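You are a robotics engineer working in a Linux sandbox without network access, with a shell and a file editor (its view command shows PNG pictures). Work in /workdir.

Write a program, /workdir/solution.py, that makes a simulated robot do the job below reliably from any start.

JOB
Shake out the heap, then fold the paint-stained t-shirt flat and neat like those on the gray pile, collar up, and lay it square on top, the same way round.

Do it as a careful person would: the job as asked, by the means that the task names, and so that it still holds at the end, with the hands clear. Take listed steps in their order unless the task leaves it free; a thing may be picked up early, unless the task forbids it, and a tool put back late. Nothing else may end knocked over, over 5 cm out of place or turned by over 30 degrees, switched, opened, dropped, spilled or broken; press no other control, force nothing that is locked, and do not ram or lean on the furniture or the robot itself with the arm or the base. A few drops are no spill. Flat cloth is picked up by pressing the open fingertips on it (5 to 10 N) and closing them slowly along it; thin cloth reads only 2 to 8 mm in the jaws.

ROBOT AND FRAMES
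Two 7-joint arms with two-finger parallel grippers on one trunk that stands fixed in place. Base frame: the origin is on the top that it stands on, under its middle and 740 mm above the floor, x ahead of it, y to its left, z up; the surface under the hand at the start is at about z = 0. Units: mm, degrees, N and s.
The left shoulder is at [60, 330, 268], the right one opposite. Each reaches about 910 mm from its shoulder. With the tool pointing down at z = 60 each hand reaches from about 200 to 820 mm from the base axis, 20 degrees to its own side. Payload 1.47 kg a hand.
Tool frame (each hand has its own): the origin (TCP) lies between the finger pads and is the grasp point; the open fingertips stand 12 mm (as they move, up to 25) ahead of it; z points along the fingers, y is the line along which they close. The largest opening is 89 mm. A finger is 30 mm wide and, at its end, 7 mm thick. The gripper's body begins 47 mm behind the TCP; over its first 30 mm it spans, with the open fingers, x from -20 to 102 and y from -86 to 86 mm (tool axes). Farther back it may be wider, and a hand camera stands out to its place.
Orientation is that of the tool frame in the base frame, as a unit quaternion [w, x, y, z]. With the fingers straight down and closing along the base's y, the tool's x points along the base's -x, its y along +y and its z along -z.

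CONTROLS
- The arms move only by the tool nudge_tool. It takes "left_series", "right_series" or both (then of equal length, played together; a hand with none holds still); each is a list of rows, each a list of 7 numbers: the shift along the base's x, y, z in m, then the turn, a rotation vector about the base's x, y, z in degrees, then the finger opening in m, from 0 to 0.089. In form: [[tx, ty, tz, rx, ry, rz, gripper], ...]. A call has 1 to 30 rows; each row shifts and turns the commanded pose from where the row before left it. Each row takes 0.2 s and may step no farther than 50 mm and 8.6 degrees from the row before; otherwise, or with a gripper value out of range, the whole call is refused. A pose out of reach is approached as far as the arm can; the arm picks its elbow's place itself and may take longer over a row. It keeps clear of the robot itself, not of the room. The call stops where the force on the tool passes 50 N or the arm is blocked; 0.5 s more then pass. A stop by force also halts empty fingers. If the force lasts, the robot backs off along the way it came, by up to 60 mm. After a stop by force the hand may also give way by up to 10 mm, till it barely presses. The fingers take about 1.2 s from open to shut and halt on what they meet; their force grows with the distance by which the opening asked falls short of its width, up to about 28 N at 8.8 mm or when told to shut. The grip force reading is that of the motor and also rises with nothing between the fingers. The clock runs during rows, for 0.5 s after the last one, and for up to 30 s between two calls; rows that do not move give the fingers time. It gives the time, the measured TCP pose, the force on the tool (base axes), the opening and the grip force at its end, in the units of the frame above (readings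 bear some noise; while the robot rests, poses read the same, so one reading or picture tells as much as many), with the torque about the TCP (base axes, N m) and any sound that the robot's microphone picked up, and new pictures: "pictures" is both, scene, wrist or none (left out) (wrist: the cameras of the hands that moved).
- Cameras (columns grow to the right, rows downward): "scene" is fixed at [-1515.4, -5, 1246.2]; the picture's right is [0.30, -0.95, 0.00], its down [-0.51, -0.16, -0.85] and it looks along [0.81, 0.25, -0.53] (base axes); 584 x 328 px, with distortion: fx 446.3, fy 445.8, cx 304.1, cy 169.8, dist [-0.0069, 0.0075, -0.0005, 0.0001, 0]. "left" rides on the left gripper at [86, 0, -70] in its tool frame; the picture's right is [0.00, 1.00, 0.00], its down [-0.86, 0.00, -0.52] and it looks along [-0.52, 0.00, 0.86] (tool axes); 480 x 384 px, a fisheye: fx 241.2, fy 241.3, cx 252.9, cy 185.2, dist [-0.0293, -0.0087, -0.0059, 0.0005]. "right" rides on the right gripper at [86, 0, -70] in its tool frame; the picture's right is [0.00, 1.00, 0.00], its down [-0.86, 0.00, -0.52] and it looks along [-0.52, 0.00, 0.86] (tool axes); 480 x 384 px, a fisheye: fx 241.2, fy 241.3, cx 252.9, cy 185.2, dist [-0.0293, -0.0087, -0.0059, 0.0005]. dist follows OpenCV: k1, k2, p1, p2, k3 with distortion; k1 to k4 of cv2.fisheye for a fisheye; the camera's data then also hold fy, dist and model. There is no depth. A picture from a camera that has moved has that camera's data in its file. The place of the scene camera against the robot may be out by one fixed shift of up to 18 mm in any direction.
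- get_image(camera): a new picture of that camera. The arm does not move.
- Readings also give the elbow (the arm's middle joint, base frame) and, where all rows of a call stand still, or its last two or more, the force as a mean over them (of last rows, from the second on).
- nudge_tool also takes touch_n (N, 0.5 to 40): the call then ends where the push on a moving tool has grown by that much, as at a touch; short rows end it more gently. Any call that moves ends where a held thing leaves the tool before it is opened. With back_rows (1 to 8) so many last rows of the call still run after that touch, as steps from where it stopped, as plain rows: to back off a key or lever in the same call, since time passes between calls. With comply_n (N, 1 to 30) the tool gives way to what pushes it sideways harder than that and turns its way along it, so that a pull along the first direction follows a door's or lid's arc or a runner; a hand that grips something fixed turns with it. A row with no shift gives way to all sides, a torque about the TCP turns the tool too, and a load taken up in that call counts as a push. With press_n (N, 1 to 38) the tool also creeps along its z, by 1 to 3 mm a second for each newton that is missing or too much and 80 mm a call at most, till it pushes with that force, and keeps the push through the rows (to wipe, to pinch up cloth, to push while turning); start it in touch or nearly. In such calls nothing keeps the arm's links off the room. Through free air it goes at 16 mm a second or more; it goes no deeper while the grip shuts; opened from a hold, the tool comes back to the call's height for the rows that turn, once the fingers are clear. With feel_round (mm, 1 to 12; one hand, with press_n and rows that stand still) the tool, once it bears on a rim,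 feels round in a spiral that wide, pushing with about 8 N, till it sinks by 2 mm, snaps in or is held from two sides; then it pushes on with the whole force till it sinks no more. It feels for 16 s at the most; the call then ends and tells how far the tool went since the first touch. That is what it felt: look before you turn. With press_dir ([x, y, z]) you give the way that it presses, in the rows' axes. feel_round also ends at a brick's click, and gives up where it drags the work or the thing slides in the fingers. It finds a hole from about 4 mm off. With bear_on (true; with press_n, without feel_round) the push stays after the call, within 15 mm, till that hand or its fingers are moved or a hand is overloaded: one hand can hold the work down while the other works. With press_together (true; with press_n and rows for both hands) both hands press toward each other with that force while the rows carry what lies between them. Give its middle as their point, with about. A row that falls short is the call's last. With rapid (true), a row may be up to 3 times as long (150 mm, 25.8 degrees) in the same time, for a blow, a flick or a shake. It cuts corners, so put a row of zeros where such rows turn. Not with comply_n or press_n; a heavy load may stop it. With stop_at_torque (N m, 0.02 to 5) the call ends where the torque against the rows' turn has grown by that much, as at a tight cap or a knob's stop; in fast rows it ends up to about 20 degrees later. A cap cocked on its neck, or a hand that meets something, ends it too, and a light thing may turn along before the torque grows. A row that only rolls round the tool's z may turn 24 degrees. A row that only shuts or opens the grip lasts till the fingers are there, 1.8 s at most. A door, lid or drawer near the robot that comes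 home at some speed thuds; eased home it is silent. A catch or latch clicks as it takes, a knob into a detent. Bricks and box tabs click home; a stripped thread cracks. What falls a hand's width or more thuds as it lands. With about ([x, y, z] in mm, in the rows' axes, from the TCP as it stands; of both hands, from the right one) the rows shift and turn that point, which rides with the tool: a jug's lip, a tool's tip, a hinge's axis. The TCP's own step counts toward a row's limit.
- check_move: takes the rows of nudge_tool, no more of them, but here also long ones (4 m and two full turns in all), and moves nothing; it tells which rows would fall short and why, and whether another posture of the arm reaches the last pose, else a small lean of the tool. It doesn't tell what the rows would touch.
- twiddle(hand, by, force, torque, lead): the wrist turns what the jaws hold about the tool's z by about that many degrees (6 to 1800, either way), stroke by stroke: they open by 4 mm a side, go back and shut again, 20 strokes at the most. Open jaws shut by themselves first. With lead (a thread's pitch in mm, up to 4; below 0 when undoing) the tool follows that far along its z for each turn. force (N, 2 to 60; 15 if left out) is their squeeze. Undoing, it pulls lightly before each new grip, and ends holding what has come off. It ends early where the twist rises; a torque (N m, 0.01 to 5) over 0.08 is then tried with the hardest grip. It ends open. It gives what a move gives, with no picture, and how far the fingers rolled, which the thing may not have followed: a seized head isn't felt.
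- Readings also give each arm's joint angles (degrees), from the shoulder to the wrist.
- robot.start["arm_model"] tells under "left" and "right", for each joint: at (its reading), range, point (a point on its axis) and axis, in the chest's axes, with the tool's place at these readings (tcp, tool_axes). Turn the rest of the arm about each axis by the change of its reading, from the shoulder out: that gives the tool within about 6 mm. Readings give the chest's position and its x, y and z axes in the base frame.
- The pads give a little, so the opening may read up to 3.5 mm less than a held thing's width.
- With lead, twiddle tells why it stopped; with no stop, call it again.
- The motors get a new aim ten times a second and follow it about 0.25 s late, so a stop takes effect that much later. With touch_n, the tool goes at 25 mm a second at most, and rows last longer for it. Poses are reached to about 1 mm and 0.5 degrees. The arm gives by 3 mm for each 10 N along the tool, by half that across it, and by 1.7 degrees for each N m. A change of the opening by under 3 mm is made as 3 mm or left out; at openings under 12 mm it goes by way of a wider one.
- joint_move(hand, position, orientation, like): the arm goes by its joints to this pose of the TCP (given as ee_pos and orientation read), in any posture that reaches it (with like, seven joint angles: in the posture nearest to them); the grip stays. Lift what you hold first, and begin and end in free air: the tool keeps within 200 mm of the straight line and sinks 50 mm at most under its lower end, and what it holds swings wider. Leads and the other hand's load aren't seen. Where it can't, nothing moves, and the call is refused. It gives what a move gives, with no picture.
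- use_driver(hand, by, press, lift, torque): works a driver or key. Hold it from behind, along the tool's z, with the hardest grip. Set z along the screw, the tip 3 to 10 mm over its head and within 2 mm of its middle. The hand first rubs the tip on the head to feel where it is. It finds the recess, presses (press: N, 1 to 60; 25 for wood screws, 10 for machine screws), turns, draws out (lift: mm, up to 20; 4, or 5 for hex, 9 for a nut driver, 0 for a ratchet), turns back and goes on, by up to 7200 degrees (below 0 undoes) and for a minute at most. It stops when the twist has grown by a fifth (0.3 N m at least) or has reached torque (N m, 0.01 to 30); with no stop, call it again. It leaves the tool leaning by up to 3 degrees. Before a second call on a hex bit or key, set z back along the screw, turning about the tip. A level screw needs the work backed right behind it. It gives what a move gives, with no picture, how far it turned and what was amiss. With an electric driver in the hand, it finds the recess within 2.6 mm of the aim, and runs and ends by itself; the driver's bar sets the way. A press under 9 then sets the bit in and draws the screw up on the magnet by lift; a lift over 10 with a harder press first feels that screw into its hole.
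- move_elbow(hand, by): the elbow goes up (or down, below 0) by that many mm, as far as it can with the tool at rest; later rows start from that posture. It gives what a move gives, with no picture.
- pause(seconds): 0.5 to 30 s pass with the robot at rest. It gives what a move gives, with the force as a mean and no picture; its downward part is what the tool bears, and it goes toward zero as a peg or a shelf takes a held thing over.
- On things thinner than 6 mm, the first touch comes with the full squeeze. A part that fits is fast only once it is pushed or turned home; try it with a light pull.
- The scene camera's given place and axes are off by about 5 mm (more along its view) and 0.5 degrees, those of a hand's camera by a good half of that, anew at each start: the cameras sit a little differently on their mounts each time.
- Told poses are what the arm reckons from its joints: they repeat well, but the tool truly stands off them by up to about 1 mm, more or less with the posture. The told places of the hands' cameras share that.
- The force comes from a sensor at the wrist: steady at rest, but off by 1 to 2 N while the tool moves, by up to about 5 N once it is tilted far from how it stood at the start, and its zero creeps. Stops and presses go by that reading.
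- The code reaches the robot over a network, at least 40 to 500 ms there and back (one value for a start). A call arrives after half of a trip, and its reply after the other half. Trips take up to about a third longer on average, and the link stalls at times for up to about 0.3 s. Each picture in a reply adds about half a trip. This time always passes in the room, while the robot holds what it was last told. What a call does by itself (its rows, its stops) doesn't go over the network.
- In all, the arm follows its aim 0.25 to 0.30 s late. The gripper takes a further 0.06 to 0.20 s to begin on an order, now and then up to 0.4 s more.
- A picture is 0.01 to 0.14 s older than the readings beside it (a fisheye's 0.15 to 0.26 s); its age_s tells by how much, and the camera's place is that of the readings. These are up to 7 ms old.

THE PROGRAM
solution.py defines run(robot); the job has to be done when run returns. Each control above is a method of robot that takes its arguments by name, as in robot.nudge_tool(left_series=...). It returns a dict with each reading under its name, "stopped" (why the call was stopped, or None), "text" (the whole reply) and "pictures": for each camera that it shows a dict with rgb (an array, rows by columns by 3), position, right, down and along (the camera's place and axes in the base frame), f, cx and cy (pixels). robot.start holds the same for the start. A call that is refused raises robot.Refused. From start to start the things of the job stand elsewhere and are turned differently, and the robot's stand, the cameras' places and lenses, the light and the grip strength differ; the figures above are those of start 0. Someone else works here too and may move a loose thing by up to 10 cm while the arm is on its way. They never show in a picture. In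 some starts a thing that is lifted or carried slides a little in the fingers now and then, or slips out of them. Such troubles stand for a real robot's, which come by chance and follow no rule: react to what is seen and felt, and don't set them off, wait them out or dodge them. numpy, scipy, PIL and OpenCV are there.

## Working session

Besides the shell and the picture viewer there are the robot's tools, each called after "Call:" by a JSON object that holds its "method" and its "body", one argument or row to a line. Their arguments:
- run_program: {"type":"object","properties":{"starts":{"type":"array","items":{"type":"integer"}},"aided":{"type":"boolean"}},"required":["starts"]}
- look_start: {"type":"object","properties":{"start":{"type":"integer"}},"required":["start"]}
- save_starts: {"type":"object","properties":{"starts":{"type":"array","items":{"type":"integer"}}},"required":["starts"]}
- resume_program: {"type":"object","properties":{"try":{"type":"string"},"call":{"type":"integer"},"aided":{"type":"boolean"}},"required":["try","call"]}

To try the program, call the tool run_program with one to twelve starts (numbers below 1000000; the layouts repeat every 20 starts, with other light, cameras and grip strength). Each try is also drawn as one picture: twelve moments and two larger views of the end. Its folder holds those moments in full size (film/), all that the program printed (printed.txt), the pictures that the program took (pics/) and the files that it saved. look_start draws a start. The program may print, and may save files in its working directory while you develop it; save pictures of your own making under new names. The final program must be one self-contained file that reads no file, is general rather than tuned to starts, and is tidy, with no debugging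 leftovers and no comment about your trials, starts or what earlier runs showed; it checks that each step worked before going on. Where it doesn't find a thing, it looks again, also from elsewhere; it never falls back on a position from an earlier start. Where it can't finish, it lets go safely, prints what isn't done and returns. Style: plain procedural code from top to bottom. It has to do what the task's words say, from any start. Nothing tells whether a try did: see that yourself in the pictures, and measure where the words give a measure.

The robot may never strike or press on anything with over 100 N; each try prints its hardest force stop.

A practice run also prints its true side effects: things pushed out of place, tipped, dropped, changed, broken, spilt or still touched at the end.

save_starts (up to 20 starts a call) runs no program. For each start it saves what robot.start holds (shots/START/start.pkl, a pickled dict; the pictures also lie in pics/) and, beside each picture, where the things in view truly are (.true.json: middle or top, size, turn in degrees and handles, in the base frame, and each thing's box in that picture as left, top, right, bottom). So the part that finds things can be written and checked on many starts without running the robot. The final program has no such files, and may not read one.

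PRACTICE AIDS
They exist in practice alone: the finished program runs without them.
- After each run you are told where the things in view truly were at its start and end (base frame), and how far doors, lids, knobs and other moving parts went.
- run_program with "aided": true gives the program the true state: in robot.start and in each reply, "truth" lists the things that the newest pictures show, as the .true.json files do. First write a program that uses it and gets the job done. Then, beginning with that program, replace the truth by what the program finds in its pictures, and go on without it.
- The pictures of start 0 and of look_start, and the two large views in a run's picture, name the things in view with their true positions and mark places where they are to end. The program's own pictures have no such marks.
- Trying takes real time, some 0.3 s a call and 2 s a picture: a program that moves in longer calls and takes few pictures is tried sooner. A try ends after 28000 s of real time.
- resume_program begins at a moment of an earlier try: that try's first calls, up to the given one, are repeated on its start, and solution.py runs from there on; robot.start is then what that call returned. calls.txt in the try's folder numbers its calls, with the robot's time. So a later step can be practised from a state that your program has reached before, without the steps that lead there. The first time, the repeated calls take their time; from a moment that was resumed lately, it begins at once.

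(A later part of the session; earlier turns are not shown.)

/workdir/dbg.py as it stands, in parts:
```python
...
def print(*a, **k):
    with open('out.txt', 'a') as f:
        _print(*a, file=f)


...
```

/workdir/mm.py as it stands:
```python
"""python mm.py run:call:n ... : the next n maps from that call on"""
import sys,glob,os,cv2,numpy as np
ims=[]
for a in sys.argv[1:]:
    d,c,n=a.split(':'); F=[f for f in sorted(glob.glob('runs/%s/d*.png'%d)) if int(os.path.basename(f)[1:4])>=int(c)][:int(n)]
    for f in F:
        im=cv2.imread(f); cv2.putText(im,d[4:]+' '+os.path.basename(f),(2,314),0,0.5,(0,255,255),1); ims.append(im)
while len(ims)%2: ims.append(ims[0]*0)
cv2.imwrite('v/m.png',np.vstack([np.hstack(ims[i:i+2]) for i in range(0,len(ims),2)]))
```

```bash
cd /workdir; cat job.py | head -520
```

```text
# ---------------------------------------------------------------- shaking out

STAND = {'left': (430, 130, 480), 'right': (430, -270, 480)}
SHORT = 425.0
PATIENCE = 25000.0


def time_left():
    """Seconds of real time in which the job may still go on."""
    return PATIENCE - (time.time() - S['began'])


def check_time():
    if time_left() < 0:
        raise Trouble('time is up')


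def stand_at(place, heading=0.0):
    """Waypoints to a place from which the hand's camera overlooks the table."""
    return [at(place, heading, 12 * unit(heading), 89), at()]


def first_look():
    """Find the pile, and the paint spots on the table, which are not to be taken for cloth."""
    for place in ((400, 330, 490), (400, 470, 560), (330, 250, 560)):
        move({'left': stand_at(place), 'right': stand_at((400, -100, 490))})
        pic = shot('left')
        pile = find_pile(pic)
        if pile is not None:
            S['pile'] = pile
            break
    if 'pile' not in S:
        raise Trouble('the pile was not found')
    print('pile', np.round(S['pile']))  #D
    spots, large = np.zeros(GX.shape, bool), np.zeros(GX.shape, bool)
    for pic in (pic, shot('right')):
        gray = not_wood(*top_view(pic)) & ~pile_shadow(pic, 4)
        spots |= gray
        for piece in pieces(gray, 4000):
            large |= piece
    S['spots'] = morph(spots & ~morph(large, cv2.MORPH_DILATE, 10), cv2.MORPH_DILATE, 6)


def within_reach(hand):
    """Where on the table that hand can pinch, however it is turned."""
    near_pile = morph(polygon(box_corners(S['pile'])), cv2.MORPH_DILATE, 45)
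    roomy = (np.hypot(GX - 60, np.abs(GY) - 330) > 200) & (GX > 190) & (GX < 636) & (GY > -365)
    x, y, z = S['pose'][OTHER[hand]][:3]
    apart = (np.hypot(GX - x, GY - y) > 220) | (z > 450)
    return (np.hypot(GX - 60, GY - SHOULDER[hand][1]) < 825) & roomy & apart & TABLE & ~near_pile


def tip_of(hand, cloth, direction, inset):
    """The point nearest to the cloth's farthest tip that the hand can pinch, and a heading for that."""
    points, good = points_of(morph(cloth, cv2.MORPH_OPEN, 6)), points_of(morph(cloth, cv2.MORPH_ERODE, 8) & within_reach(hand))
    if not len(good):
        raise Trouble('no cloth within reach of the %s hand' % hand)
    end = points[np.argmax(points @ unit(direction))]
    along = bearing(end - points[np.linalg.norm(points - end, axis=1) < 60].mean(0))
    point = good[np.argmin(np.linalg.norm(good - end + inset * unit(along), axis=1))]
    off = wrap(along - handy(hand, point), 180)
    upright = np.linalg.norm(lean_for(hand, (*point, 0))) < 15
    return point, handy(hand, point) + upright * np.sign(off) * max(0, abs(off) - 35)


def far_end(view):
    return GX[view['cloth']].max(initial=0)


def pinch_tip(hand, direction, depth=700.0, z=8.0):
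    """Pinch the tip that lies farthest in that direction, within depth of the shirt's far end; the hand starts where it overlooks it."""
    stand = S['pose'][hand].copy()
    for inset, opening, level, aside in ((22, 60, 0, 60), (32, 44, -1, -120), (14, 44, -2, 0)):
        view = look([hand], z)
        point, heading = tip_of(hand, view['cloth'] & (GX > far_end(view) - depth), direction, inset)
        dbg_draw(view, 'tip', [point])  #D
        pinch({hand: pinch_path(hand, point, heading, opening, level, above=160)})
        if 1.7 < width(hand) < 22:
            return
        direction += aside * (width(hand) >= 22)
        move({hand: [at(grip=60, rows=2), at(z=160)] + stand_at(stand[:3], stand[3])})
    raise Trouble('the %s hand gets no hold' % hand)


def hang_and_shake(hand):
    move_holding({hand: [at(z=130), at((430, 130, 520), -35 * SIDE[hand]), at((425, 150, 820))]})
    shake([hand], (0, 0, -100), 2)


def draw_out():
    """The right hand shakes the shirt and draws it toward the wall; how far from that hand its lowest tip then lies."""
    hang_and_shake('right')
    move_holding({'right': [at((440, -220, 390)), at((430, -410, 310), 40, (0, -10))]}, 65)
    move({'left': stand_at((410, 110, 490), -20)})
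    view = look(['left'], 8)
    dbg_draw(view, 'drawn')  #D
    print('   drawn', GY[view['cloth']].max(initial=WALL) - S['pose']['right'][1])  #D
    return GY[view['cloth']].max(initial=WALL) - S['pose']['right'][1]


def find_shirt():
    """The map of the shirt on the table, or None if it has been left on the pile."""
    for left, right in (((400, 250, 490), (400, -140, 490)), ((340, 120, 560), (450, -280, 520))):
        move({'left': stand_at(left), 'right': stand_at(right)})
        cloth = look(z=20)['cloth']
        if cloth.sum() * CELL ** 2 > 12000:
            return cloth
    if 'thin' not in S:
        raise Trouble('the shirt was not found')
    return None


def stand_aside():
    return stand_at((380, 460, 490))


def stand_by():
    return stand_at((430, -160, 480))


def drop(z=150):
    return [at(z=z), at(grip=60, rows=2), at(z=z + 110)]


def take_other_end():
    move({'left': stand_aside(), 'right': [at((440, -350, 100)), at(grip=60, rows=2), at(z=200)] + stand_by()})
    pinch_tip('right', 90)


def stand_back():
    return [at((500, -350, 620), 0, (40, 0))]


def pass_to_right():
    """The left hand shakes the shirt and lays it out; the right one takes the tip that hung lowest."""
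    hang_and_shake('left')
    move_holding({'left': [at((435, 110, 640)), at((445, -170, 280), -52), at((440, -330, 220))]})
    move({'left': drop(90) + [at((420, 50, 380))] + stand_aside(), 'right': [at()] * 4 + stand_by()})
    pinch_tip('right', 90)


def take_off_pile():
    """Take the folded shirt by a shoulder and hand it on to the right hand."""
    move({'right': stand_back()})
    for attempt in range(3):
        point = on_shirt(S['pile'][:3], (90 - 40 * attempt, 45 * attempt - 110))
        pinch({'left': pinch_path('left', point, S['pile'][2], level=PILE_TOP + 8 - 3 * attempt, above=150)})
        dbg_log('off pile')  #D
        if holds('left'):
            return pass_to_right()
    raise Trouble('the shirt does not come off the pile')


def take_heap():
    """Hang the shirt from any point, lay it out and take the tip that hung lowest with the right hand."""
    cloth = find_shirt()
    if cloth is None:
        take_off_pile()
    elif 3 * (cloth & within_reach('left')).sum() > (cloth & within_reach('right')).sum():
        move({'left': stand_at((400, 100, 490)), 'right': stand_back()})
        pinch_tip('left', 0, z=20)
        pass_to_right()
    else:
        move({'left': stand_aside()})
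        pinch_tip('right', 0, z=20)
        draw_out()
        take_other_end()


def hang_out():
    """The right hand changes ends till the shirt hangs at full length; then the left one takes the lower end."""
    for least in (440, 420, 380, 300):
        if draw_out() > least:
            return pinch_tip('left', 90)
        take_other_end()
    raise Trouble('the shirt does not hang out')


def gap_between():
    return np.linalg.norm(S['pose']['left'][:3] - S['pose']['right'][:3])


def draw_taut(stride):
    """Move the left hand away from the right one till the cloth between them pulls; returns how far it went."""
    (x, y, z), slack, pull, gone = S['pose']['left'][:3], S['reply']['right_wrist_force'][1], 0.0, 0.0
    while pull < 1.5 and gap_between() < 720:
        gone += stride if pull < 0.6 else stride / 2
        move_holding({'left': [at((x, y + gone, z))]})
        pull = S['reply']['right_wrist_force'][1] - slack
        dbg_log('gap %.0f pull %.1f' % (gap_between(), pull))  #D
    if pull > 2.5:
        gone -= min(stride / 2, 6 * (pull - 1.5))
        move_holding({'left': [at((x, y + gone, z))]})
    return gone


def spread_and_shake():
    """Lift the shirt with both hands, draw it taut between them and shake it."""
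    gap = max(gap_between() - 10, 300)

    def pair(x, z):
        return at((x, gap - 370, z), 80), at((x, -370, z), 35)
    rise = tuple(at(z=max(S['pose'][hand][2], 120)) for hand in HANDS) if gap < 330 else (at(), at())
    move_holding(both(rise, pair(540, 480), pair(600, 680), (at(), at())))
    draw_taut(44)
    shake(HANDS, (0, 0, -100), 2)
    dbg_scene()  #D


def lay_across():
    """Draw the hanging shirt over the table toward the robot, still holding it."""
    y = S['pose']['left'][1]
    pairs = [(at((x, y, z), lean=(lean, 0)), at((x + more, -370, z), lean=(lean, 0))) for x, z, more, lean in ((690, 450, 0, 0), (300, 240, 30, 10))]
    move_holding(both(*pairs, (at(), at())), 65)


def bring_end_in(view):
    """Lay a short shirt anew from lower down, so that its far end comes free; draw a long one well onto the table."""
    if far_end(view) < SHORT:
        return move_holding({hand: [at((x, S['pose'][hand][1], z)) for x, z in ((640, 420), (450, 140))] for hand in HANDS}, 65)
    for _ in range(3):
        if far_end(view) < 640:
            return
        rise = 100 if far_end(view) > 655 else 50
        move_holding({hand: [at(z=S['pose'][hand][2] + rise), at()] for hand in HANDS}, 50)
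        view = look()


def take_far_corner(hand, direction):
    """One hand lets go and takes a corner at the shirt's far end, while the other keeps its hold."""
    stand = stand_at((450, -20, 480), -15) if hand == 'left' else stand_at((450, -110, 480), 10)
    move({hand: drop() + stand, OTHER[hand]: [at(z=150)]})
    pinch_tip(hand, direction, 200.0, 3.0)


def hang_anew(by_far_corner):
    """Hang the shirt from the right hand alone, by the hold that it has or by the far corner."""
    move({'left': drop() + stand_aside(), 'right': drop() + stand_by() if by_far_corner else [at(z=150)]})
    if by_far_corner:
        pinch_tip('right', 0, 200.0, 3.0)
    hang_out()


def lies_open(view):
    """Whether the half of the shirt that is away from the hands lies spread out, the collar toward the pile."""
    zone = across(layout()) > 90
    if (view['cloth'] & zone).sum() * CELL ** 2 < 45000:
        return False
    (fit, amiss), (_, reverse) = (fit_shirt(view, zone, turn + np.arange(80, 111, 3)) for turn in (0, 180))
    print('   held fit', np.round(fit), amiss, reverse)  #D
    dbg_draw(view, 'held', lines=[on_shirt(fit, OUTLINE)])  #D
    return amiss < min(9500, 0.75 * reverse) and np.linalg.norm(fit[:2] - layout()[:2]) < 215


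def shake_out():
    """Go from corner to corner till the left hand has a sleeve, and the right one the hem on that side.

    The hem's corners are 360 to 440 mm apart, those of one side under 545, opposite ones about 720.
    The ribs run straight away from the hands if these have both sleeves or both corners of the hem.
    A hold that the right hand has kept for some rounds without success is given up.
    """
    hang_out()
    kept = 0
    for _ in range(10):
        spread_and_shake()
        gap = gap_between()
        narrow = gap < 545
        if narrow:
            lay_sideways(corner_hold())
        else:
            lay_across()
        view = look()
        if narrow and gap > 425 and lies_open(view):
            return fold_over(corner_hold(), 70)
        dbg_draw(view, 'laid')  #D
        check_time()
        axis = ribs(view, GX > 400, 35)
        lengthwise = axis is not None and abs(wrap(axis - 10 * narrow, 180)) < 20
        tangled = far_end(view) < SHORT or gap < 350
        print('   turn', 'tangled' if tangled else 'length' if lengthwise else 'left', kept, round(gap), 'far', far_end(view))  #D
        bring_end_in(view)
        kept += 1
        if lengthwise and gap > 440 and not tangled:
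            take_far_corner('right', 50)
            kept = 0
        elif tangled or (kept > 2 and gap < 700):
            hang_anew(by_far_corner=True)
            kept = 0
        elif lengthwise:
            hang_anew(by_far_corner=False)
        else:
            take_far_corner('left', 0)
    raise Trouble('the shirt does not open out')


# ---------------------------------------------------------------- folding
# A hold on one side of the shirt is: how much further out the left hand has it than the right one,
# how far from the hem the left and the right hand have it, their headings from the shirt's axis,
# and the room that it needs to spare at the wall.

FOLD = 123.0
TAB = 28.0


def layout(spare=0.0):
    """Where the shirt is folded: between the wall and the pile, the collar toward the pile; spare is more room at the wall."""
    far, near = box_corners(S['pile'])[1:3]
    y = np.clip(np.interp(355, [near[0], far[0]], [near[1], far[1]]) - 720, -470, -430)
    return np.array([np.interp(y, [-470, -440], [378, 412]), y + spare, np.interp(y, [-470, -440], [97, 101])])


def across(fit):
    """For each cell of the map, how far it lies beyond the shirt's middle line."""
    return in_pattern(fit, np.dstack([GX, GY]))[..., 0]


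def corner_hold():
    return [100.0, 15 + np.sqrt(max(gap_between(), 150) ** 2 - 100 ** 2), 15.0, -32, -32, 65]


def topmost(fit, u):
    """How far up the shirt, at u across, the left fingers can come down beside the pile and the arm's foot."""
    heights = np.arange(760, 400, -2.0)
    points = on_shirt(fit, np.c_[np.full_like(heights, u), heights])
    free = (in_pattern(S['pile'][:3], points)[:, 0] > S['pile'][4] / 2 + 24) & (np.linalg.norm(points - SHOULDER['left'][:2], axis=1) > 175)
    return heights[free].max(initial=400)


def side_pair(fit, hold, u, z, slope=90, lean=0.0):
    """Waypoints for a hold: the right hand at u across and z high, the left one further along the cloth's slope."""
    du, dz = hold[0] * unit(slope)
    top = hold[1] if z + dz > 80 else min(hold[1], topmost(fit, u + du))
    upper, lower = on_shirt(fit, [(u + du, top), (u, hold[2])])
    lean = lean * unit(fit[2] - 90)
    return at((*upper, z + dz), fit[2] + hold[3], lean), at((*lower, z), fit[2] + hold[4], lean + off_the_wall(fit, lower))


def off_the_wall(fit, place):
    return -np.interp(place[1], [-460, -380], [22, 0]) * unit(fit[2])


def lay_sideways(hold):
    """Draw the shirt, which hangs from one side, over the table's far edge toward the robot, still holding it."""
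    fit = layout(hold[5])
    outside = np.array([725, fit[1] + 12, 90])
    if hold[0]:
        pairs = [side_pair(outside, hold, 0, 540), side_pair(outside, hold, 0, 380), side_pair(fit, hold, 130, 290, 105), side_pair(fit, hold, -70, 225, 112, 12)]
    else:
        pairs = [side_pair(outside, hold, 0, 570), side_pair(outside, hold, 0, 300), side_pair(fit, hold, 130, 200), side_pair(fit, hold, -40, 80), side_pair(fit, hold, 12 - FOLD, 12)]
    move_holding(both(*pairs, (at(), at())), 55)
    dbg_log('laid')  #D


def let_go(level, away):
    move({hand: release_path(hand, level, away) + stand_at(STAND[hand]) for hand in HANDS})


def fold_over(hold, flap):
    """Lay the held corners, with a flap that wide at the hem, back onto the shirt, and let them go."""
    fit, pairs = layout(hold[5]), []
    for angle in (90, 120, 150, 180):
        share = angle / 180
        u, z = -136 - flap * unit(angle)[0] - 16 * share, 0.85 * flap * unit(angle)[1] + 8 + 10 * share
        pairs.append(side_pair(fit, hold, u, z, 180 - angle, -30 * share ** 2))
    move_holding(both(*pairs), 40)
    dbg_log('folded')  #D
    let_go(11, unit(fit[2] - 90))


def look_flat(most_amiss):
    """The shirt as it lies with its near side folded: the view, the fit of the rest, and the area amiss there."""
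    view = look()
    if view['cloth'].sum() * CELL ** 2 < 80000:
        raise Trouble('the shirt does not lie open')
    axis = ribs(view, GX > 350)
    fit, amiss = fit_shirt(view, across(layout()) > -40, np.arange(-8, 9, 4) + (layout()[2] if axis is None else axis))
    print('   flat fit', np.round(fit), amiss, 'stains', stains(view), 'layout', layout())  #D
    dbg_draw(view, 'flat', lines=[on_shirt(fit, OUTLINE)])  #D
    if amiss > most_amiss or abs(fit[2] - layout()[2]) > 28 or fit[0] < layout()[0] - 215:
        raise Trouble('the shirt does not lie flat')
    return view, fit, amiss


def edge_along(view, fit, start, end):
    """How far along a line of the pattern, which starts on the cloth, the cloth reaches; NaN where its edge is hidden."""
    length = np.linalg.norm(np.subtract(end, start))
    columns, rows = np.round(cell_of(on_shirt(fit, np.linspace(start, end, int(length) + 1)))).astype(int).T
    rows, columns = np.clip(rows, 0, GX.shape[0] - 1), np.clip(columns, 0, GX.shape[1] - 1)
    reach = np.flatnonzero(view['cloth'][rows, columns]).max(initial=0)
    return float(reach) if view['known'][rows, columns][reach:reach + 24].any() and TABLE[rows, columns][reach:reach + 8].all() else np.nan


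def hem_and_top(view, fit, u):
    """Where the cloth begins and ends at u across; the pattern stands in for a hidden edge."""
    seen = np.array([200 - edge_along(view, fit, (u, 200), (u, -80)), 400 + edge_along(view, fit, (u, 400), (u, 730))])
    return np.where(np.isnan(seen), [0, np.interp(abs(u), *np.array(HALF[:3:-1]).T)], seen)


def pinch_side(fit, places, opening=2 * TAB, outward=0):
    """Pinch the shirt at two places of its pattern, closing across it; the hold, or None."""
    places[0, 1] = min(places[0, 1], topmost(fit, places[0, 0]))
    places[1, 1] += max(0, -440 - on_shirt(fit, places[1])[1])
    paths = {}
    for hand, point, turn in zip(HANDS, on_shirt(fit, places), (-180, 0)):
        if point[0] + (1 + outward) * opening / 2 > 672:
            raise Trouble('the shirt lies too far out')
        paths[hand] = pinch_path(hand, point, fit[2] + turn, opening, -1.5, outward * unit(fit[2] - 90), off_the_wall(fit, point) / 2)
    pinch(paths)
    if all(map(holds, HANDS)):
        return [places[0, 0] - places[1, 0], places[0, 1], places[1, 1], -180, 0, 35 * outward]
    let_go(3, np.zeros(2))
    return None


def far_corners(view, fit):
    """The places just inside the far sleeve's tip and the hem's far corner, as far as they lie on the table."""
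    places = np.array([(324, 506), (194, hem_and_top(view, fit, 205)[0] + 22)], float)
    places[:, 0] -= np.maximum(0, on_shirt(fit, places)[:, 0] - 618) / unit(fit[2] - 90)[0]
    return places


def hang_by_side(fit, hold, u):
    """Lift the shirt by its far side, held at u across, draw it taut and shake it."""
    high = np.array([600, layout()[1] + 25, 90])
    slack = [hold[0], hold[1] - 15, *hold[2:]]
    move_holding(both(side_pair(fit, hold, u - 20, 100, 70), side_pair(high, slack, -60, 400), side_pair(high, slack, 0, 620), (at(), at())))
    hold[1] += draw_taut(14) - 15
    shake(HANDS, (0, 0, -90), 1)
    dbg_scene()  #D


def turn_over(fit, hold, u):
    """Lift the shirt by its far side and lay it down on its other face."""
    hang_by_side(fit, hold, u)
    lay_sideways(hold)
    if hold[0]:
        fold_over(hold, 55)
    else:
        let_go(11, -0.6 * unit(layout()[2] - 90))


def lay_strip(hold):
    """The shirt hangs from a fold line. Draw its lower side onto the table, then lay the body back over it, the held flap underneath."""
    fit = np.array([458, max(layout()[1], -462), 94])
    outside = np.array([725, fit[1] + 12, 90])
    move_holding(both(side_pair(outside, hold, 0, 570), side_pair(outside, hold, 0, 300), side_pair(fit, hold, 60, 238), side_pair(fit, hold, -236, 196)), 55)
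    dbg_log('inward')  #D
    move_holding(both(*(side_pair(fit, hold, u, z) for u, z in ((-176, 218), (-125, 206), (76, 36), (110, 14)))), 40)
    dbg_log('outward')  #D
    S['thin'] = (width('left') + width('right')) / 2
    let_go(13, 0.6 * unit(fit[2] - 90))
    return fit


def look_strip(fit):
    """The place of the folded strip, its width, and whether it is straight and face up."""
    view, heights = look(z=8), np.linspace(40, 600, 15)
    near, far = (np.array([side * edge_along(view, fit, (0, v), (260 * side, v)) for v in heights]) for side in (-1, 1))
    seen = ~np.isnan(near + far)
    dbg_draw(view, 'strip', lines=[on_shirt(fit, OUTLINE)])  #D
    if seen.sum() < 8:
        raise Trouble('the folded shirt is not in view')
    slope, middle = theilslopes((near + far)[seen] / 2, heights[seen], method='joint')[:2]
    fit = np.r_[on_shirt(fit, (middle, 0)), fit[2] - np.degrees(np.arctan(slope))]
    hems, tops = np.array([hem_and_top(view, fit, u) for u in (-40, -20, 0, 20, 40)]).T
    fit[:2] = on_shirt(fit, (0, np.clip(np.median(tops) - 670, -20, 20)))
    widths = (far - near)[seen]
    breadth = np.median(widths)
    print('   strip', np.round(fit), np.round(near).tolist(), np.round(far).tolist(), breadth, hems.tolist(), tops.tolist(), stains(view))  #D
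    even = np.sort(np.abs(widths - breadth))[-3] < 14 and widths.max() < breadth + 25
    return fit, breadth, even and abs(breadth - 264) < 17 and abs(np.median(tops) - 672) < 25 and np.median(hems) > -40 and stains(view) > 350


def fold_sides():
    """Turn the shirt over by a side's fold line till it lies flat on its back; then fold both sides under."""
    for turn in range(8):
        check_time()
        view, fit, amiss = look_flat(14000 if turn else 30000)
        hem, top = hem_and_top(view, fit, FOLD)
        print('   hem top', hem, round(top), hem_and_top(view, fit, 205)[0])  #D
        on_line = top > 618 and hem_and_top(view, fit, 205)[0] < hem + 45
        places = np.array([(FOLD, top - 28), (FOLD, hem + 22)]) if on_line else far_corners(view, fit)
        hold = pinch_side(fit, places) if on_line else pinch_side(fit, places, 50, 1)
        if hold and on_line and stains(view) > 350 and amiss < 2000 + 1000 * turn and hold[2] < 40:
            hang_by_side(fit, hold, FOLD)
            fit, breadth, straight = look_strip(lay_strip(hold))
            if straight:
                return fit
            places = np.array([(breadth / 2 - 24, 622), (breadth / 2 - 24, 28)])
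            hold = pinch_side(fit, places)
        if hold:
            turn_over(fit, hold, places[1, 0])
    raise Trouble('the sides do not fold straight')


# ---------------------------------------------------------------- stacking

WAIST = 311.0
SPAN = 90.0


def over_pile():
    return stand_at((S['pile'][0] - 50, S['pile'][1], 490))


def pinch_waist(fit):
    """Pinch the strip at its waist, at either side, so that each hand has the flap beneath as well."""
    hands = HANDS
    for attempt in range(3):
        paths = {hand: pinch_path(hand, on_shirt(fit, (SIDE[hand] * SPAN, WAIST)), fit[2] - 90, 66 + 6 * attempt, -3.5 - attempt, above=150) for hand in hands}
        pinch({hand: path[2:] if attempt else path for hand, path in paths.items()})
        dbg_log('waist')  #D
        hands = [hand for hand in HANDS if width(hand) < S['thin'] + 1.8]
        if not hands:
            return


def lay_on_pile(fit):
    """Lift the strip by its waist, which folds it in half, and draw it onto the pile, the collar trailing on top."""
    pile, end, short = S['pile'], S['pile'][3] / 2 - 27, 0.0
```

```bash
cd /workdir; sed -n 520,650p job.py; cat arm.py
```

```text
    pile, end, short = S['pile'], S['pile'][3] / 2 - 27, 0.0

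    def pair(middle, axis, z):
        return tuple(at((*middle + SIDE[hand] * SPAN * unit(axis + 90), z), axis + 90) for hand in HANDS)

    def on_pile(along, z):
        return pair(pile[:2] + along * unit(pile[2]) + (2 + 0.5 * short) * unit(pile[2] - 90), pile[2], z + PILE_TOP)
    while np.linalg.norm(on_pile(end - short, 24)[1][0][:3] - SHOULDER['right']) > REACH:
        short += 2
    print('   short', short)  #D
    middle = on_shirt(fit, (0, WAIST))
    move_holding(both(pair(middle, fit[2] - 180, 370), pair(middle + [0, 90], -45, 425)), 45)
    move_holding(both(pair(np.array([380.0, 200]), pile[2] - 10, 425), on_pile(end - 333, 370), (at(rows=4), at())), 45)
    dbg_log('hanging')  #D
    move_holding(both(on_pile(end - 328, 286), on_pile(end - 212, 170), on_pile(end - max(85, short + 25), 62), on_pile(end - short, 24)), 33)
    dbg_log('down')  #D
    away = 0.5 * unit(pile[2])
    if short:
        move({'right': release_path('right', PILE_TOP + 20, away)})
        move({'left': [at(S['pose']['left'][:2] + short * (unit(pile[2]) + 0.5 * unit(pile[2] + 90)))]}, 15)
    move({hand: release_path(hand, PILE_TOP + 20, away) for hand in HANDS if S['pose'][hand][6] == 0})
    move({'left': [at((*pile[:2] + [0, 60], 300))] + over_pile(), 'right': [at((480, 170, 300))] + stand_at((430, -130, 480))})


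def collar_offset(before, after):
    """How far the collar on top lies to the right of the one beneath and ahead of it, and how much alike they are."""
    points = on_shirt(S['pile'][:3], np.dstack(np.meshgrid(np.arange(-156, 157, CELL), np.arange(-10, -255, -CELL))))
    shades = []
    for pic, z in ((before, PILE_TOP), (after, PILE_TOP + 10)):
        u, v, _ = np.float32(project(pic, np.insert(points, 2, z, axis=2)))
        tone = np.log(cv2.remap(pic['rgb'].sum(2, dtype=np.float32), u, v, cv2.INTER_LINEAR) + 12)
        shades.append(np.clip(cv2.GaussianBlur(tone, (0, 0), 1.5) - cv2.GaussianBlur(tone, (0, 0), 14), -0.05, 0.05))
    _, likeness, _, corner = cv2.minMaxLoc(cv2.matchTemplate(shades[1], shades[0][30:-30, 30:-30], cv2.TM_CCOEFF_NORMED))
    return (corner[0] - 30) * CELL, (30 - corner[1]) * CELL, likeness


def stroke_aside(aside):
    """The collar end lies that far to the right: press the fingertips on it and draw it back to the middle."""
    pile, still = S['pile'], [0, 0, 0, 0, 0, 0, 0.07]
    start = on_shirt(pile[:3], (aside - 85 * np.sign(aside), -85))
    move({'left': [at((*start, 160), pile[2] + 90, grip=70), at(z=PILE_TOP + 24)]})
    step = [*map(float, aside / 5000 * unit(pile[2] + 90)), *still[2:]]
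    S['reply'] = S['robot'].nudge_tool(left_series=[still] * 8 + [step] * 5 + [still] * 2, press_n=4.0)
    dbg_keep(S['reply'])  #D
    take_readings('left')
    dbg_log('stroked')  #D
    move({'left': [at(z=160)] + over_pile()})


def overhang(before, after):
    """How far the new cloth reaches over the pile's sides, and over its ends."""
    pile = S['pile']
    new = not_wood(*top_view(after, PILE_TOP + 10)) & ~morph(not_wood(*top_view(before, PILE_TOP + 10)), cv2.MORPH_DILATE, 4)
    offsets = np.abs(in_pattern(pile[:3], points_of(morph(new, cv2.MORPH_OPEN, 4))))
    dbg_draw(dict(image=top_view(after, PILE_TOP + 10)[0], cloth=new), 'end', lines=[box_corners(pile)])  #D
    return offsets[offsets.max(1) < 400].max(0, initial=0) - pile[:2:-1] / 2


def square_up(before):
    """Stroke the collar end to the pile's middle; whether the shirt then lies square, smooth and collar up."""
    for strokes_left in (2, 1, 0):
        after = shot('left')
        aside, ahead, likeness = collar_offset(before, after)
        over = overhang(before, after)
        print('   collar', aside, ahead, round(likeness, 2), 'over', np.round(over))  #D
        if not strokes_left or likeness < 0.4 or abs(aside) < 10:
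            break
        stroke_aside(aside)
    image, seen = top_view(after, PILE_TOP + 10)
    axis = ribs(dict(image=image, cloth=polygon(box_corners(S['pile']))), seen, 35)
    return 0.4 < likeness < 0.92 and abs(aside) < 20 and -32 < ahead < 20 and (over < [24, 38]).all() and axis is not None and abs(wrap(axis - S['pile'][2], 180)) < 9


def stack(fit):
    """Look for the pile anew and lay the strip on it, folded in half; whether it then lies square."""
    move({'left': over_pile()})
    before = shot('left')
    pile = find_pile(before)
    if pile is not None:
        S['pile'] = pile
    move({'left': stand_at(STAND['left'])})
    pinch_waist(fit)
    lay_on_pile(fit)
    dbg_log('done')  #D
    return square_up(before)


def put_down():
    """Whatever is held is set down on the middle of the table, and both hands stand back."""
    for _ in range(3):
        try:
            move({hand: [at(z=max(S['pose'][hand][2], 200))] for hand in HANDS}, 40)
            move({hand: [at(np.clip(S['pose'][hand][:3], (300, -370, 200), (600, 600, 500)))] for hand in HANDS}, 60)
            held = [hand for hand in HANDS if holds(hand)]
            if held:
                places = {hand: (380, -100 + SIDE[hand] * (110 if len(held) == 2 else 0)) for hand in held}
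                paths = {hand: [at((*S['pose'][hand][:2], 500)), at((*places[hand], 500), 0), at((*places[hand], 100))] for hand in held}
                move({hand: paths.get(hand, [at(), at((430, 300 * SIDE[hand], 480), 0)]) for hand in HANDS}, 60)
            move({hand: [at(grip=60, rows=2), at(z=max(S['pose'][hand][2], 300))] + stand_at(STAND[hand]) for hand in HANDS})
            return
        except (Trouble, S['robot'].Refused):
            continue


def run(robot):
    begin(robot)
    on_pile = False
    for _ in range(10):
        try:
            if on_pile:
                on_pile = False
                take_off_pile()
            else:
                first_look()
                take_heap()
            shake_out()
            if stack(fold_sides()):
                return
            print('The shirt does not lie square on the pile.')
            on_pile = True
        except (Trouble, robot.Refused) as trouble:
            print('A step failed:', trouble)
            dbg_scene()  #D
            put_down()
        if time_left() < 3000:
            break
    print('Not done: the shirt is not folded neatly on the pile.')
# ---------------------------------------------------------------- keeping the elbows off the wall and the mast

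def cross(a, b):
    return a[..., [1, 2, 0]] * b[..., [2, 0, 1]] - a[..., [2, 0, 1]] * b[..., [1, 2, 0]]


def chain(hand, q):
    """Tool place and axes, and each joint's point and axis, at the joint angles q (one posture or several)."""
    model = S['arms'][hand]
    angles, spin = np.radians(q - model['at'])[..., None, None], cross(np.eye(3), model['axis'][:, None])
    owns = np.eye(3) + np.sin(angles) * spin + (1 - np.cos(angles)) * (spin @ spin)
    turn, place, points, axes = np.eye(3), model['point'][0] + S['chest'] + 0 * q[..., :3], [], []
    for k, link in enumerate(np.diff([*model['point'], model['tcp']], axis=0)):
        turn = turn @ owns[..., k, :, :]
        points.append(place)
        axes.append(turn @ model['axis'][k])
        place = place + turn @ link
    return place, turn @ model['tool_axes'].T, np.stack(points, -2), np.stack(axes, -2)


def follow(hand, postures, goal, aim, swing=0.0):
    """One step of least joint motion toward a tool pose, as the arm takes it; swing moves the elbow aside meanwhile."""
    place, turn, points, axes = chain(hand, postures)
    error = np.hstack([goal - place, 150 * cross(turn.transpose(0, 2, 1), aim.T).sum(1)])
    error *= np.minimum(1, 60 / (np.linalg.norm(error, axis=1, keepdims=True) + 1e-9))
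    effects = np.concatenate([cross(axes, place[:, None] - points), 300 * axes], 2)
    change = np.degrees(effects @ np.linalg.solve(effects.transpose(0, 2, 1) @ effects + 200 * np.eye(6), error[..., None]))[..., 0]
    if np.any(swing):
        idle = np.linalg.svd(effects)[0][..., -1]
        drift = (idle[:, :3, None] * cross(axes[:, :3], points[:, 3:4] - points[:, :3])).sum(1)
        change += idle * (swing * np.sign((drift * cross(points[:, 4] - points[:, 0], points[:, 3] - points[:, 0])).sum(1)))[:, None]
    return np.clip(postures + change, *S['arms'][hand]['range'].T), points, axes


def clearance(hand, postures, points, axes):
    """How far elbow, forearm and wrist stay from the wall, the mast and the other arm's side, and the rolling joints from their stops."""
    elbow, wrist = points[:, 3], points[:, 4]
    bulge = elbow + 115 * SIDE[hand] * axes[:, 3]
    beads = np.array([bulge, bulge + 0.4 * (wrist - bulge), elbow, (elbow + wrist) / 2, wrist])
    along = (MAST[1] - MAST[0]) / np.linalg.norm(MAST[1] - MAST[0])
    room = np.minimum(beads[..., 1] - WALL, np.linalg.norm(cross(beads - MAST[0], along), axis=2) - 30) - np.array([[20], [30], [55], [55], [80]])
    own_side = SIDE[hand] * elbow[:, 1] - np.clip(0.5 * SIDE[hand] * wrist[:, 1] - 60, -100, 100)
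    return np.minimum.reduce([room.min(0), own_side, 2 * (S['arms'][hand]['range'][::2, 1] - np.abs(postures[:, ::2])).min(1)])


def change_posture(hand, like):
    """Move the joints toward that posture, the tool ending where it is."""
    place, turn = S['aim'][hand]
    try:
        S['reply'] = S['robot'].joint_move(hand=hand, position=place.tolist(), orientation=np.roll(turn.as_quat(), 1).tolist(), like=like.tolist())
        dbg_keep(S['reply'])  #D
    except S['robot'].Refused:
        print('   REFUSED', traceback.format_exc()[-200:])  #D
        return False
    return True


def unwind(hand):
    """The shoulder creeps round as the arm works; turn it back when the hand stands high and empty."""
    plain, leeway = (20, 35) if hand == 'left' else (3, 18)
    pose, excess = S['pose'][hand], joints(hand)[0] - plain
    if 450 < pose[2] < 570 and pose[6] > 80 and abs(excess) > leeway:
        print('   unwind', hand, joints(hand), end=' ')  #D
        change_posture(hand, joints(hand) + excess * np.array([-1, 0, 1, 0, 0, 0, 0]))
        print(joints(hand))  #D


def keep_clear(hand, poses, least):
    """Swing the elbow aside if these poses would bring the arm near something; False if no posture leaves the least room."""
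    poses = np.array(poses)
    way = np.r_[0, np.cumsum(np.maximum(np.linalg.norm(np.diff(poses[:, :3], axis=0), axis=1), 4 * np.linalg.norm(np.diff(poses[:, 3:6], axis=0), axis=1)) + 1e-3)]
    fine = np.array([np.interp(np.linspace(0, way[-1], int(way[-1] / 22) + 2), way, column) for column in poses.T]).T
    goals, aims = tcp_of(fine), turn_of(fine).as_matrix()
    swings, own = np.arange(-30, 31), 30
    postures = np.tile(joints(hand), (len(swings), 1))
    for share in [0.3] * 12 + [0]:
        postures, points, axes = follow(hand, postures, goals[0], aims[0], share * swings)
    ahead, gaps, heights, now = postures, np.inf, points[:, 3, 2], clearance(hand, postures, points, axes)
    for goal, aim in zip([*goals[1:], goals[-1]], [*aims[1:], aims[-1]]):
        last, (ahead, points, axes) = ahead, follow(hand, ahead, goal, aim)
        gaps = np.minimum(gaps, clearance(hand, last, points, axes))
    gaps = minimum_filter1d(gaps, 3)
    if gaps[own] > 10:
        return True
    scores, steady = np.full(len(swings), -np.inf), {}
    for k, swing in enumerate(swings):
        passed = np.linspace(own, k, abs(swing) + 1).astype(int)
        rises = np.diff(heights[passed])
        steady[k] = (rises > 1.2).all() or (rises < -1.2).all()
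        if (steady[k] or poses[0, 2] > 110) and now[passed].min() > min(now[own], 8) - 3:
            roll = abs(postures[k, 0])
            scores[k] = min(gaps[k], 28) - 0.15 * roll - 0.6 * (hand == 'right') * max(0, roll - 25) - 0.2 * abs(swing) - 3 * (swing != 0)
    best = scores.argmax()
    if gaps[best] < 10: print('   TIGHT', hand, np.round(gaps[[own, best]]), np.round(poses[0]), np.round(poses[-1]))  #D
    if gaps[best] < least or best == own:
        return gaps[best] >= least
    print('   swivel', hand, swings[best], np.round(gaps[[own, best]]), 'elbow' if steady[best] else 'joint', 'j1', round(postures[best, 0]))  #D
    if not steady[best]:
        return change_posture(hand, postures[best])
    S['reply'] = S['robot'].move_elbow(hand=hand, by=float(heights[best] - heights[own]))
    dbg_keep(S['reply'])  #D
    return True


# ---------------------------------------------------------------- moving

def at(place=None, heading=None, lean=None, grip=None, z=None, rows=1):
    """A waypoint. What is left out stays, but at a new place the hand stands upright if it can."""
    x, y, height = (None,) * 3 if place is None else (*place, None)[:3]
    if lean is None:
        lean = (None, None) if place is None else (0, 0)
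    return np.array([x, y, height if z is None else z, heading, *lean, grip], float), rows


def poses_along(paths, step):
    """The pose after each row for hands that go through their waypoints side by side."""
    poses = {hand: [S['pose'][hand]] for hand in paths}
    for k in range(max(map(len, paths.values()))):
        goals, rows = {}, 1
        for hand, path in paths.items():
            (given, least), here = path[k] if k < len(path) else at(), poses[hand][-1]
            goal = goals[hand] = np.where(np.isnan(given), here, given)
            if not np.isnan(given[:6]).all():
                goal[:3] -= (goal[:3] - SHOULDER[hand]) * max(0, 1 - REACH / np.linalg.norm(goal[:3] - SHOULDER[hand]))
                goal[3] = np.clip(goal[3], handy(hand, goal) - 160, handy(hand, goal) + 160)
                goal[4:6] = lean_for(hand, goal[:3], goal[4:6])
            rows = max(rows, least, int(np.ceil(max(np.linalg.norm(goal[:3] - here[:3]) / step, np.linalg.norm(goal[3:6] - here[3:6]) / 14))))
        for hand in paths:
            poses[hand] += list(np.linspace(poses[hand][-1], goals[hand], rows + 1)[1:])
    return poses


def row_to(hand, pose):
    place, turn = S['aim'][hand]
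    shift, spin = tcp_of(pose) - place, (turn_of(pose) * turn.inv()).as_rotvec(degrees=True)
    shift *= min(1, 149.5 / (np.linalg.norm(shift) + 1e-9))
    spin *= min(1, 25.6 / (np.linalg.norm(spin) + 1e-9))
    if np.linalg.norm(shift) < 0.02 and np.linalg.norm(spin) < 0.01:
        shift, spin = np.zeros(3), np.zeros(3)
    S['pose'][hand], S['aim'][hand] = pose.copy(), (place + shift, Rot.from_rotvec(spin, degrees=True) * turn)
    return [*map(float, shift / 1000), *map(float, spin), float(np.clip(pose[6], 0, 89)) / 1000]


def play(poses):
    """Send the rows to these poses, in parts if they are many or need more than one posture."""
    rows = len(next(iter(poses.values()))) - 1
    if rows > 30 or not all(keep_clear(hand, poses[hand], 8 if rows > 4 else -10) for hand in poses):
        if rows <= 4:
            raise Trouble('an arm has no room')
        play({hand: part[:rows // 2 + 1] for hand, part in poses.items()})
        play({hand: part[rows // 2:] for hand, part in poses.items()})
        return
    series = {hand + '_series': [row_to(hand, pose) for pose in part[1:]] for hand, part in poses.items()}
    try:
        reply = S['reply'] = S['robot'].nudge_tool(rapid=True, **series)
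        astray = reply['stopped'] or 'out of reach' in reply['text']
    except S['robot'].Refused:
        print('   REFUSED', traceback.format_exc()[-200:])  #D
        reply = S['reply'] = S['robot'].pause(seconds=0.5)
        astray = True
    dbg_keep(reply)  #D
    if astray:
        dbg_off()  #D
        for hand, part in poses.items():
            S['pose'][hand][6] = 0 if width(hand) < 15 and 0 in (part[0][6], part[-1][6]) else width(hand)
            take_readings(hand)
        if reply['stopped'] or any(np.linalg.norm((S['pose'][hand] - part[-1])[[0, 1, 2, 6]]) > 12 for hand, part in poses.items()):
            raise Trouble(reply['stopped'] or 'a hand fell short')


def move(paths, step=80.0):
    """Take the hands through their waypoints, at most step mm in a row."""
    for hand in paths:
        unwind(hand)
    play(poses_along(paths, step))


def move_holding(paths, step=80.0):
    move(paths, step)
    if not all(holds(hand) for hand in paths):
        raise Trouble('the shirt slipped out')


def both(*pairs):
    """Paths for both hands from (left, right) pairs of waypoints."""
    return {hand: [pair[k] for pair in pairs] for k, hand in enumerate(HANDS)}


def shake(hands, stroke, times):
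    paths = {}
    for hand in hands:
        place, lean = S['pose'][hand][:3], S['pose'][hand][4:6]
        paths[hand] = [at(place + stroke, lean=lean), at(), at(place, lean=lean), at()] * times + [at()]
    move_holding(paths, 145)


def fingers_at(point, level, heading, lean, opening):
    """A waypoint at which the fingers' lowest edge is at that level."""
    axes = turn_of([0, 0, 0, heading, *lean]).as_matrix()
    return at((*point, level + 13 * abs(axes[2, 0]) + (opening / 2 + 3) * abs(axes[2, 1])), heading, lean, opening)


def pinch_path(hand, point, heading, opening=60.0, level=0.0, outward=(0, 0), lean=(0, 0), above=120.0):
    """Press the open fingertips on the cloth and close them along it. With outward, the inner finger stays at the point."""
    lean = lean_for(hand, (*point, level + 5), lean)

    def fingers(gap, height=0.0):
        return fingers_at(point + np.multiply(outward, gap / 2), level + height, heading, lean, gap)
    return [fingers(opening, h) for h in (above, 30, 8, 0, 0)] + [fingers(gap) for gap in (*np.linspace(opening, 16, 6)[1:], 0)]


def pinch(paths):
    """Follow these pinch paths; the fingers shut in a call of its own, which gives them time."""
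    move({hand: path[:-1] for hand, path in paths.items()})
    move({hand: [path[-1], at()] for hand, path in paths.items()})
    dbg_log('   shut')  #D


def release_path(hand, level, away):
    """Let go of an edge that has been set down, and leave upward and along away, so that it falls that way."""
    place, heading, lean = S['pose'][hand][:2], S['pose'][hand][3], S['pose'][hand][4:6]
    steps = (6, 0, 12), (12, 0, 24), (18, 0, 36), (18, 0, 36), (40, 14, 36), (60, 110, 36)
    return [fingers_at(place + shift * np.asarray(away), level + rise, heading, lean, gap) for shift, rise, gap in steps]
```

```bash
cd /workdir; for s in 100 101 109 112 113 117 88 99; do ls runs/028_start$s/d*held* runs/028_start$s/d*flat* 2>/dev/null | tr '\n' ' '; echo; done; python - <<'E'
import glob,cv2,numpy as np
ims=[]
for s in (100,101,109,112,113,117,88,99):
    f=sorted(glob.glob('runs/028_start%d/d*held*.png'%s))[0]
    im=cv2.imread(f); cv2.putText(im,f[9:],(2,314),0,0.5,(0,255,255),1); ims.append(im)
print(ims[0].shape)
cv2.imwrite('v/m.png',np.vstack([np.hstack(ims[i:i+2]) for i in range(0,len(ims),2)]))
E
```

```text
runs/028_start100/d064_held.png 
runs/028_start101/d064_held.png 
runs/028_start109/d076_held.png 
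runs/028_start112/d062_held.png runs/028_start112/d066_flat.png 
runs/028_start113/d063_held.png 
runs/028_start117/d064_held.png 
runs/028_start88/d072_held.png runs/028_start88/d077_flat.png runs/028_start88/d082_flat.png 
runs/028_start99/d072_held.png 
(320, 650, 3)
```

View /workdir/v/m.png

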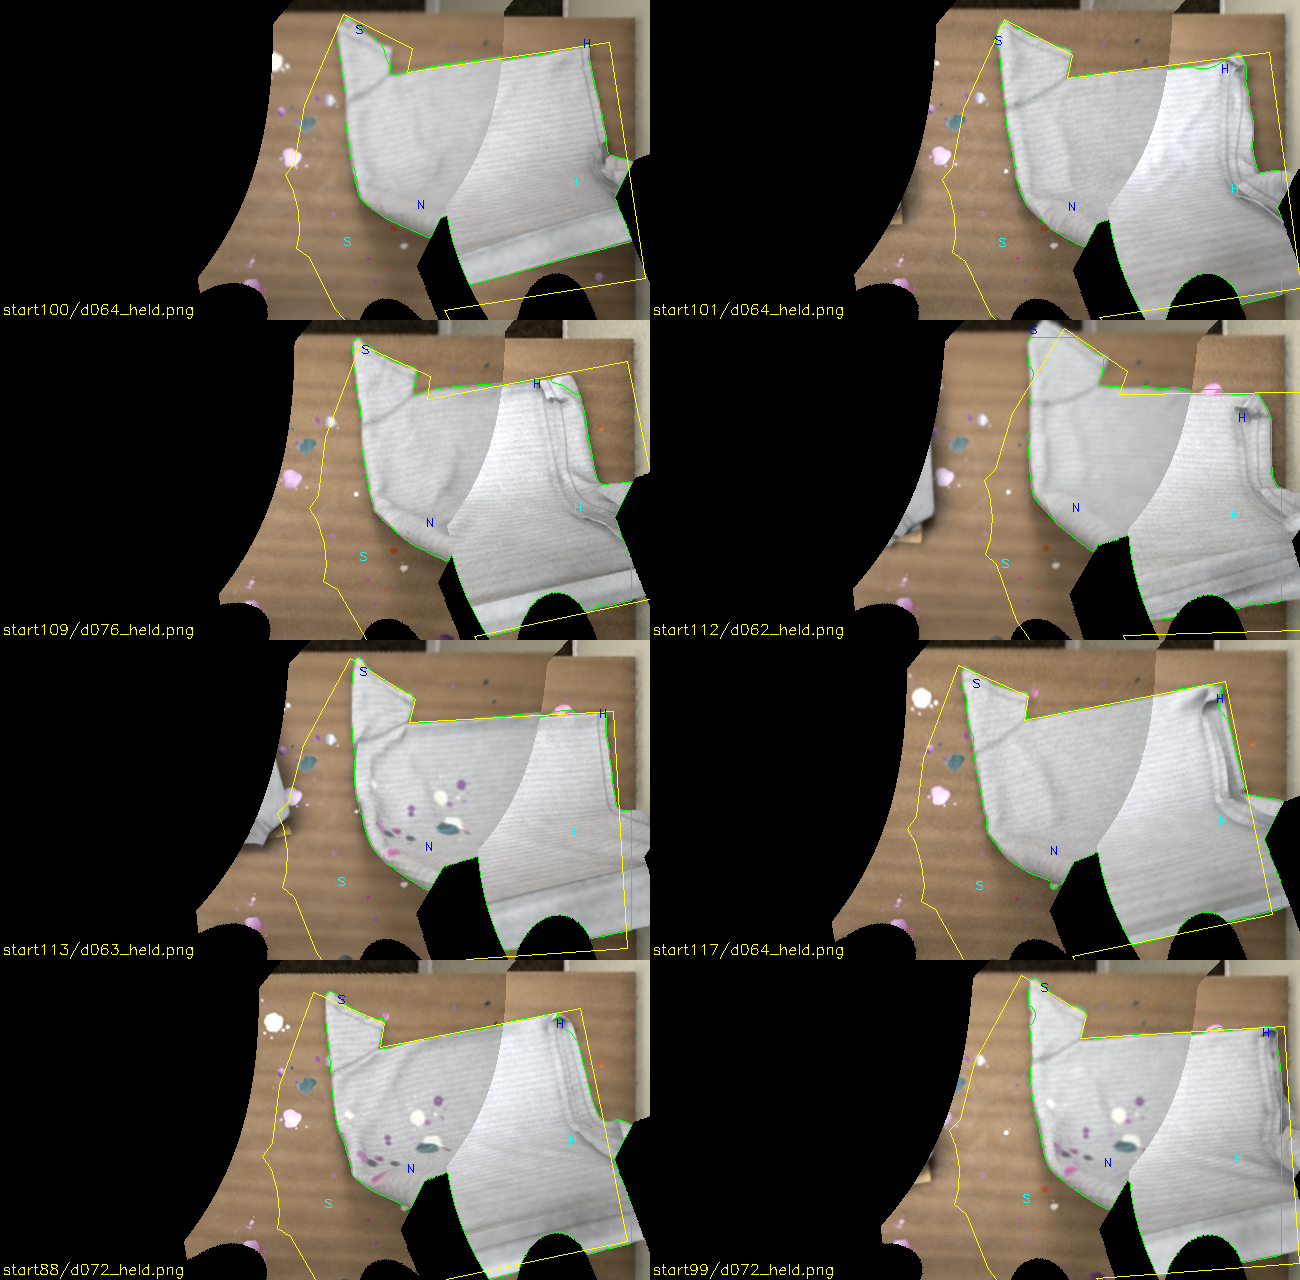

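```bash
cd /workdir; python mm.py 028_start112:64:3 028_start88:76:3; python sm.py runs/028_start112 runs/028_start88; tail -25 runs/028_start88/printed.txt | cut -c1-260; tail -12 runs/028_start112/printed.txt | cut -c1-260
```

```text
===== runs/028_start112
p#10@16:l6.6 p#17@41:r3.8 D528 p#25@61:l4.9 G675(1.7) rb134/370 Tl0(far638) p#37@90:l5.9 G705(2.7) rb176/141 Tl1(far590) p#52@117:r6.3 G486(2.1) HELD [ 318. -570. 91.] 8192.0 17740.0 rb87/249 
  FLAT [ 341. -626. 97.] 13976.0 stains 0.0  hem top 154.0 642 159.0 p#70@155:l6.6/r6.3 G486(1.6)
===== runs/028_start88
p#11@17:l7.4 p#18@39:r4.3 D548 p#27@64:r4.3 D520 p#35@83:l4.7 G667(2.5) rb133/158 Tl0(far526) p#48@108:l4.7 G583(1.5) rb177/219 Tl1(far634) p#61@133:r3.5 G500(1.9) HELD [ 371. -428. 101.] 9416.0 13000.0 rb99/415 
  FLAT [ 366. -417. 101.] 26592.0 stains 472.0  hem top 3.0 509 0.0 p#79@166:l0.4/r2.0 rb99/386 
  FLAT [ 365. -418. 101.] 25760.0 stains 464.0  
 !!A step failed: the shirt does not lie flat

 5.3]
   truth #81 [[379, -384, 4], [560, -341, 24], [617, 102, 1], [337, 132, 10], [269, -38, 2]] open 0.53 top 57.0 up
   ribs 99 386
   flat fit [ 365. -418.  101.] 25760.0 stains 464.0 layout [ 412. -430.  101.]
A step failed: the shirt does not lie flat
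pile [413. 482. -18. 356. 281.]
TIME CAP

0.3]
gap 479 pull 1.0 #75 t=164.2 wall=3028 | l [600, 210, 620] w=6.3 ff=17 F=[0.3, -1.9, -1.3] | r [600, -269, 620] w=5.9 ff=16 F=[-0.2, 1.6, 0.1]
gap 486 pull 1.6 #76 t=165.3 wall=3048 | l [600, 217, 620] w=6.3 ff=17 F=[0.2, -2.4, -1.0] | r [600, -269, 620] w=5.9 ff=16 F=[-0.1, 2.2, 0.2]
TIME CAP
```

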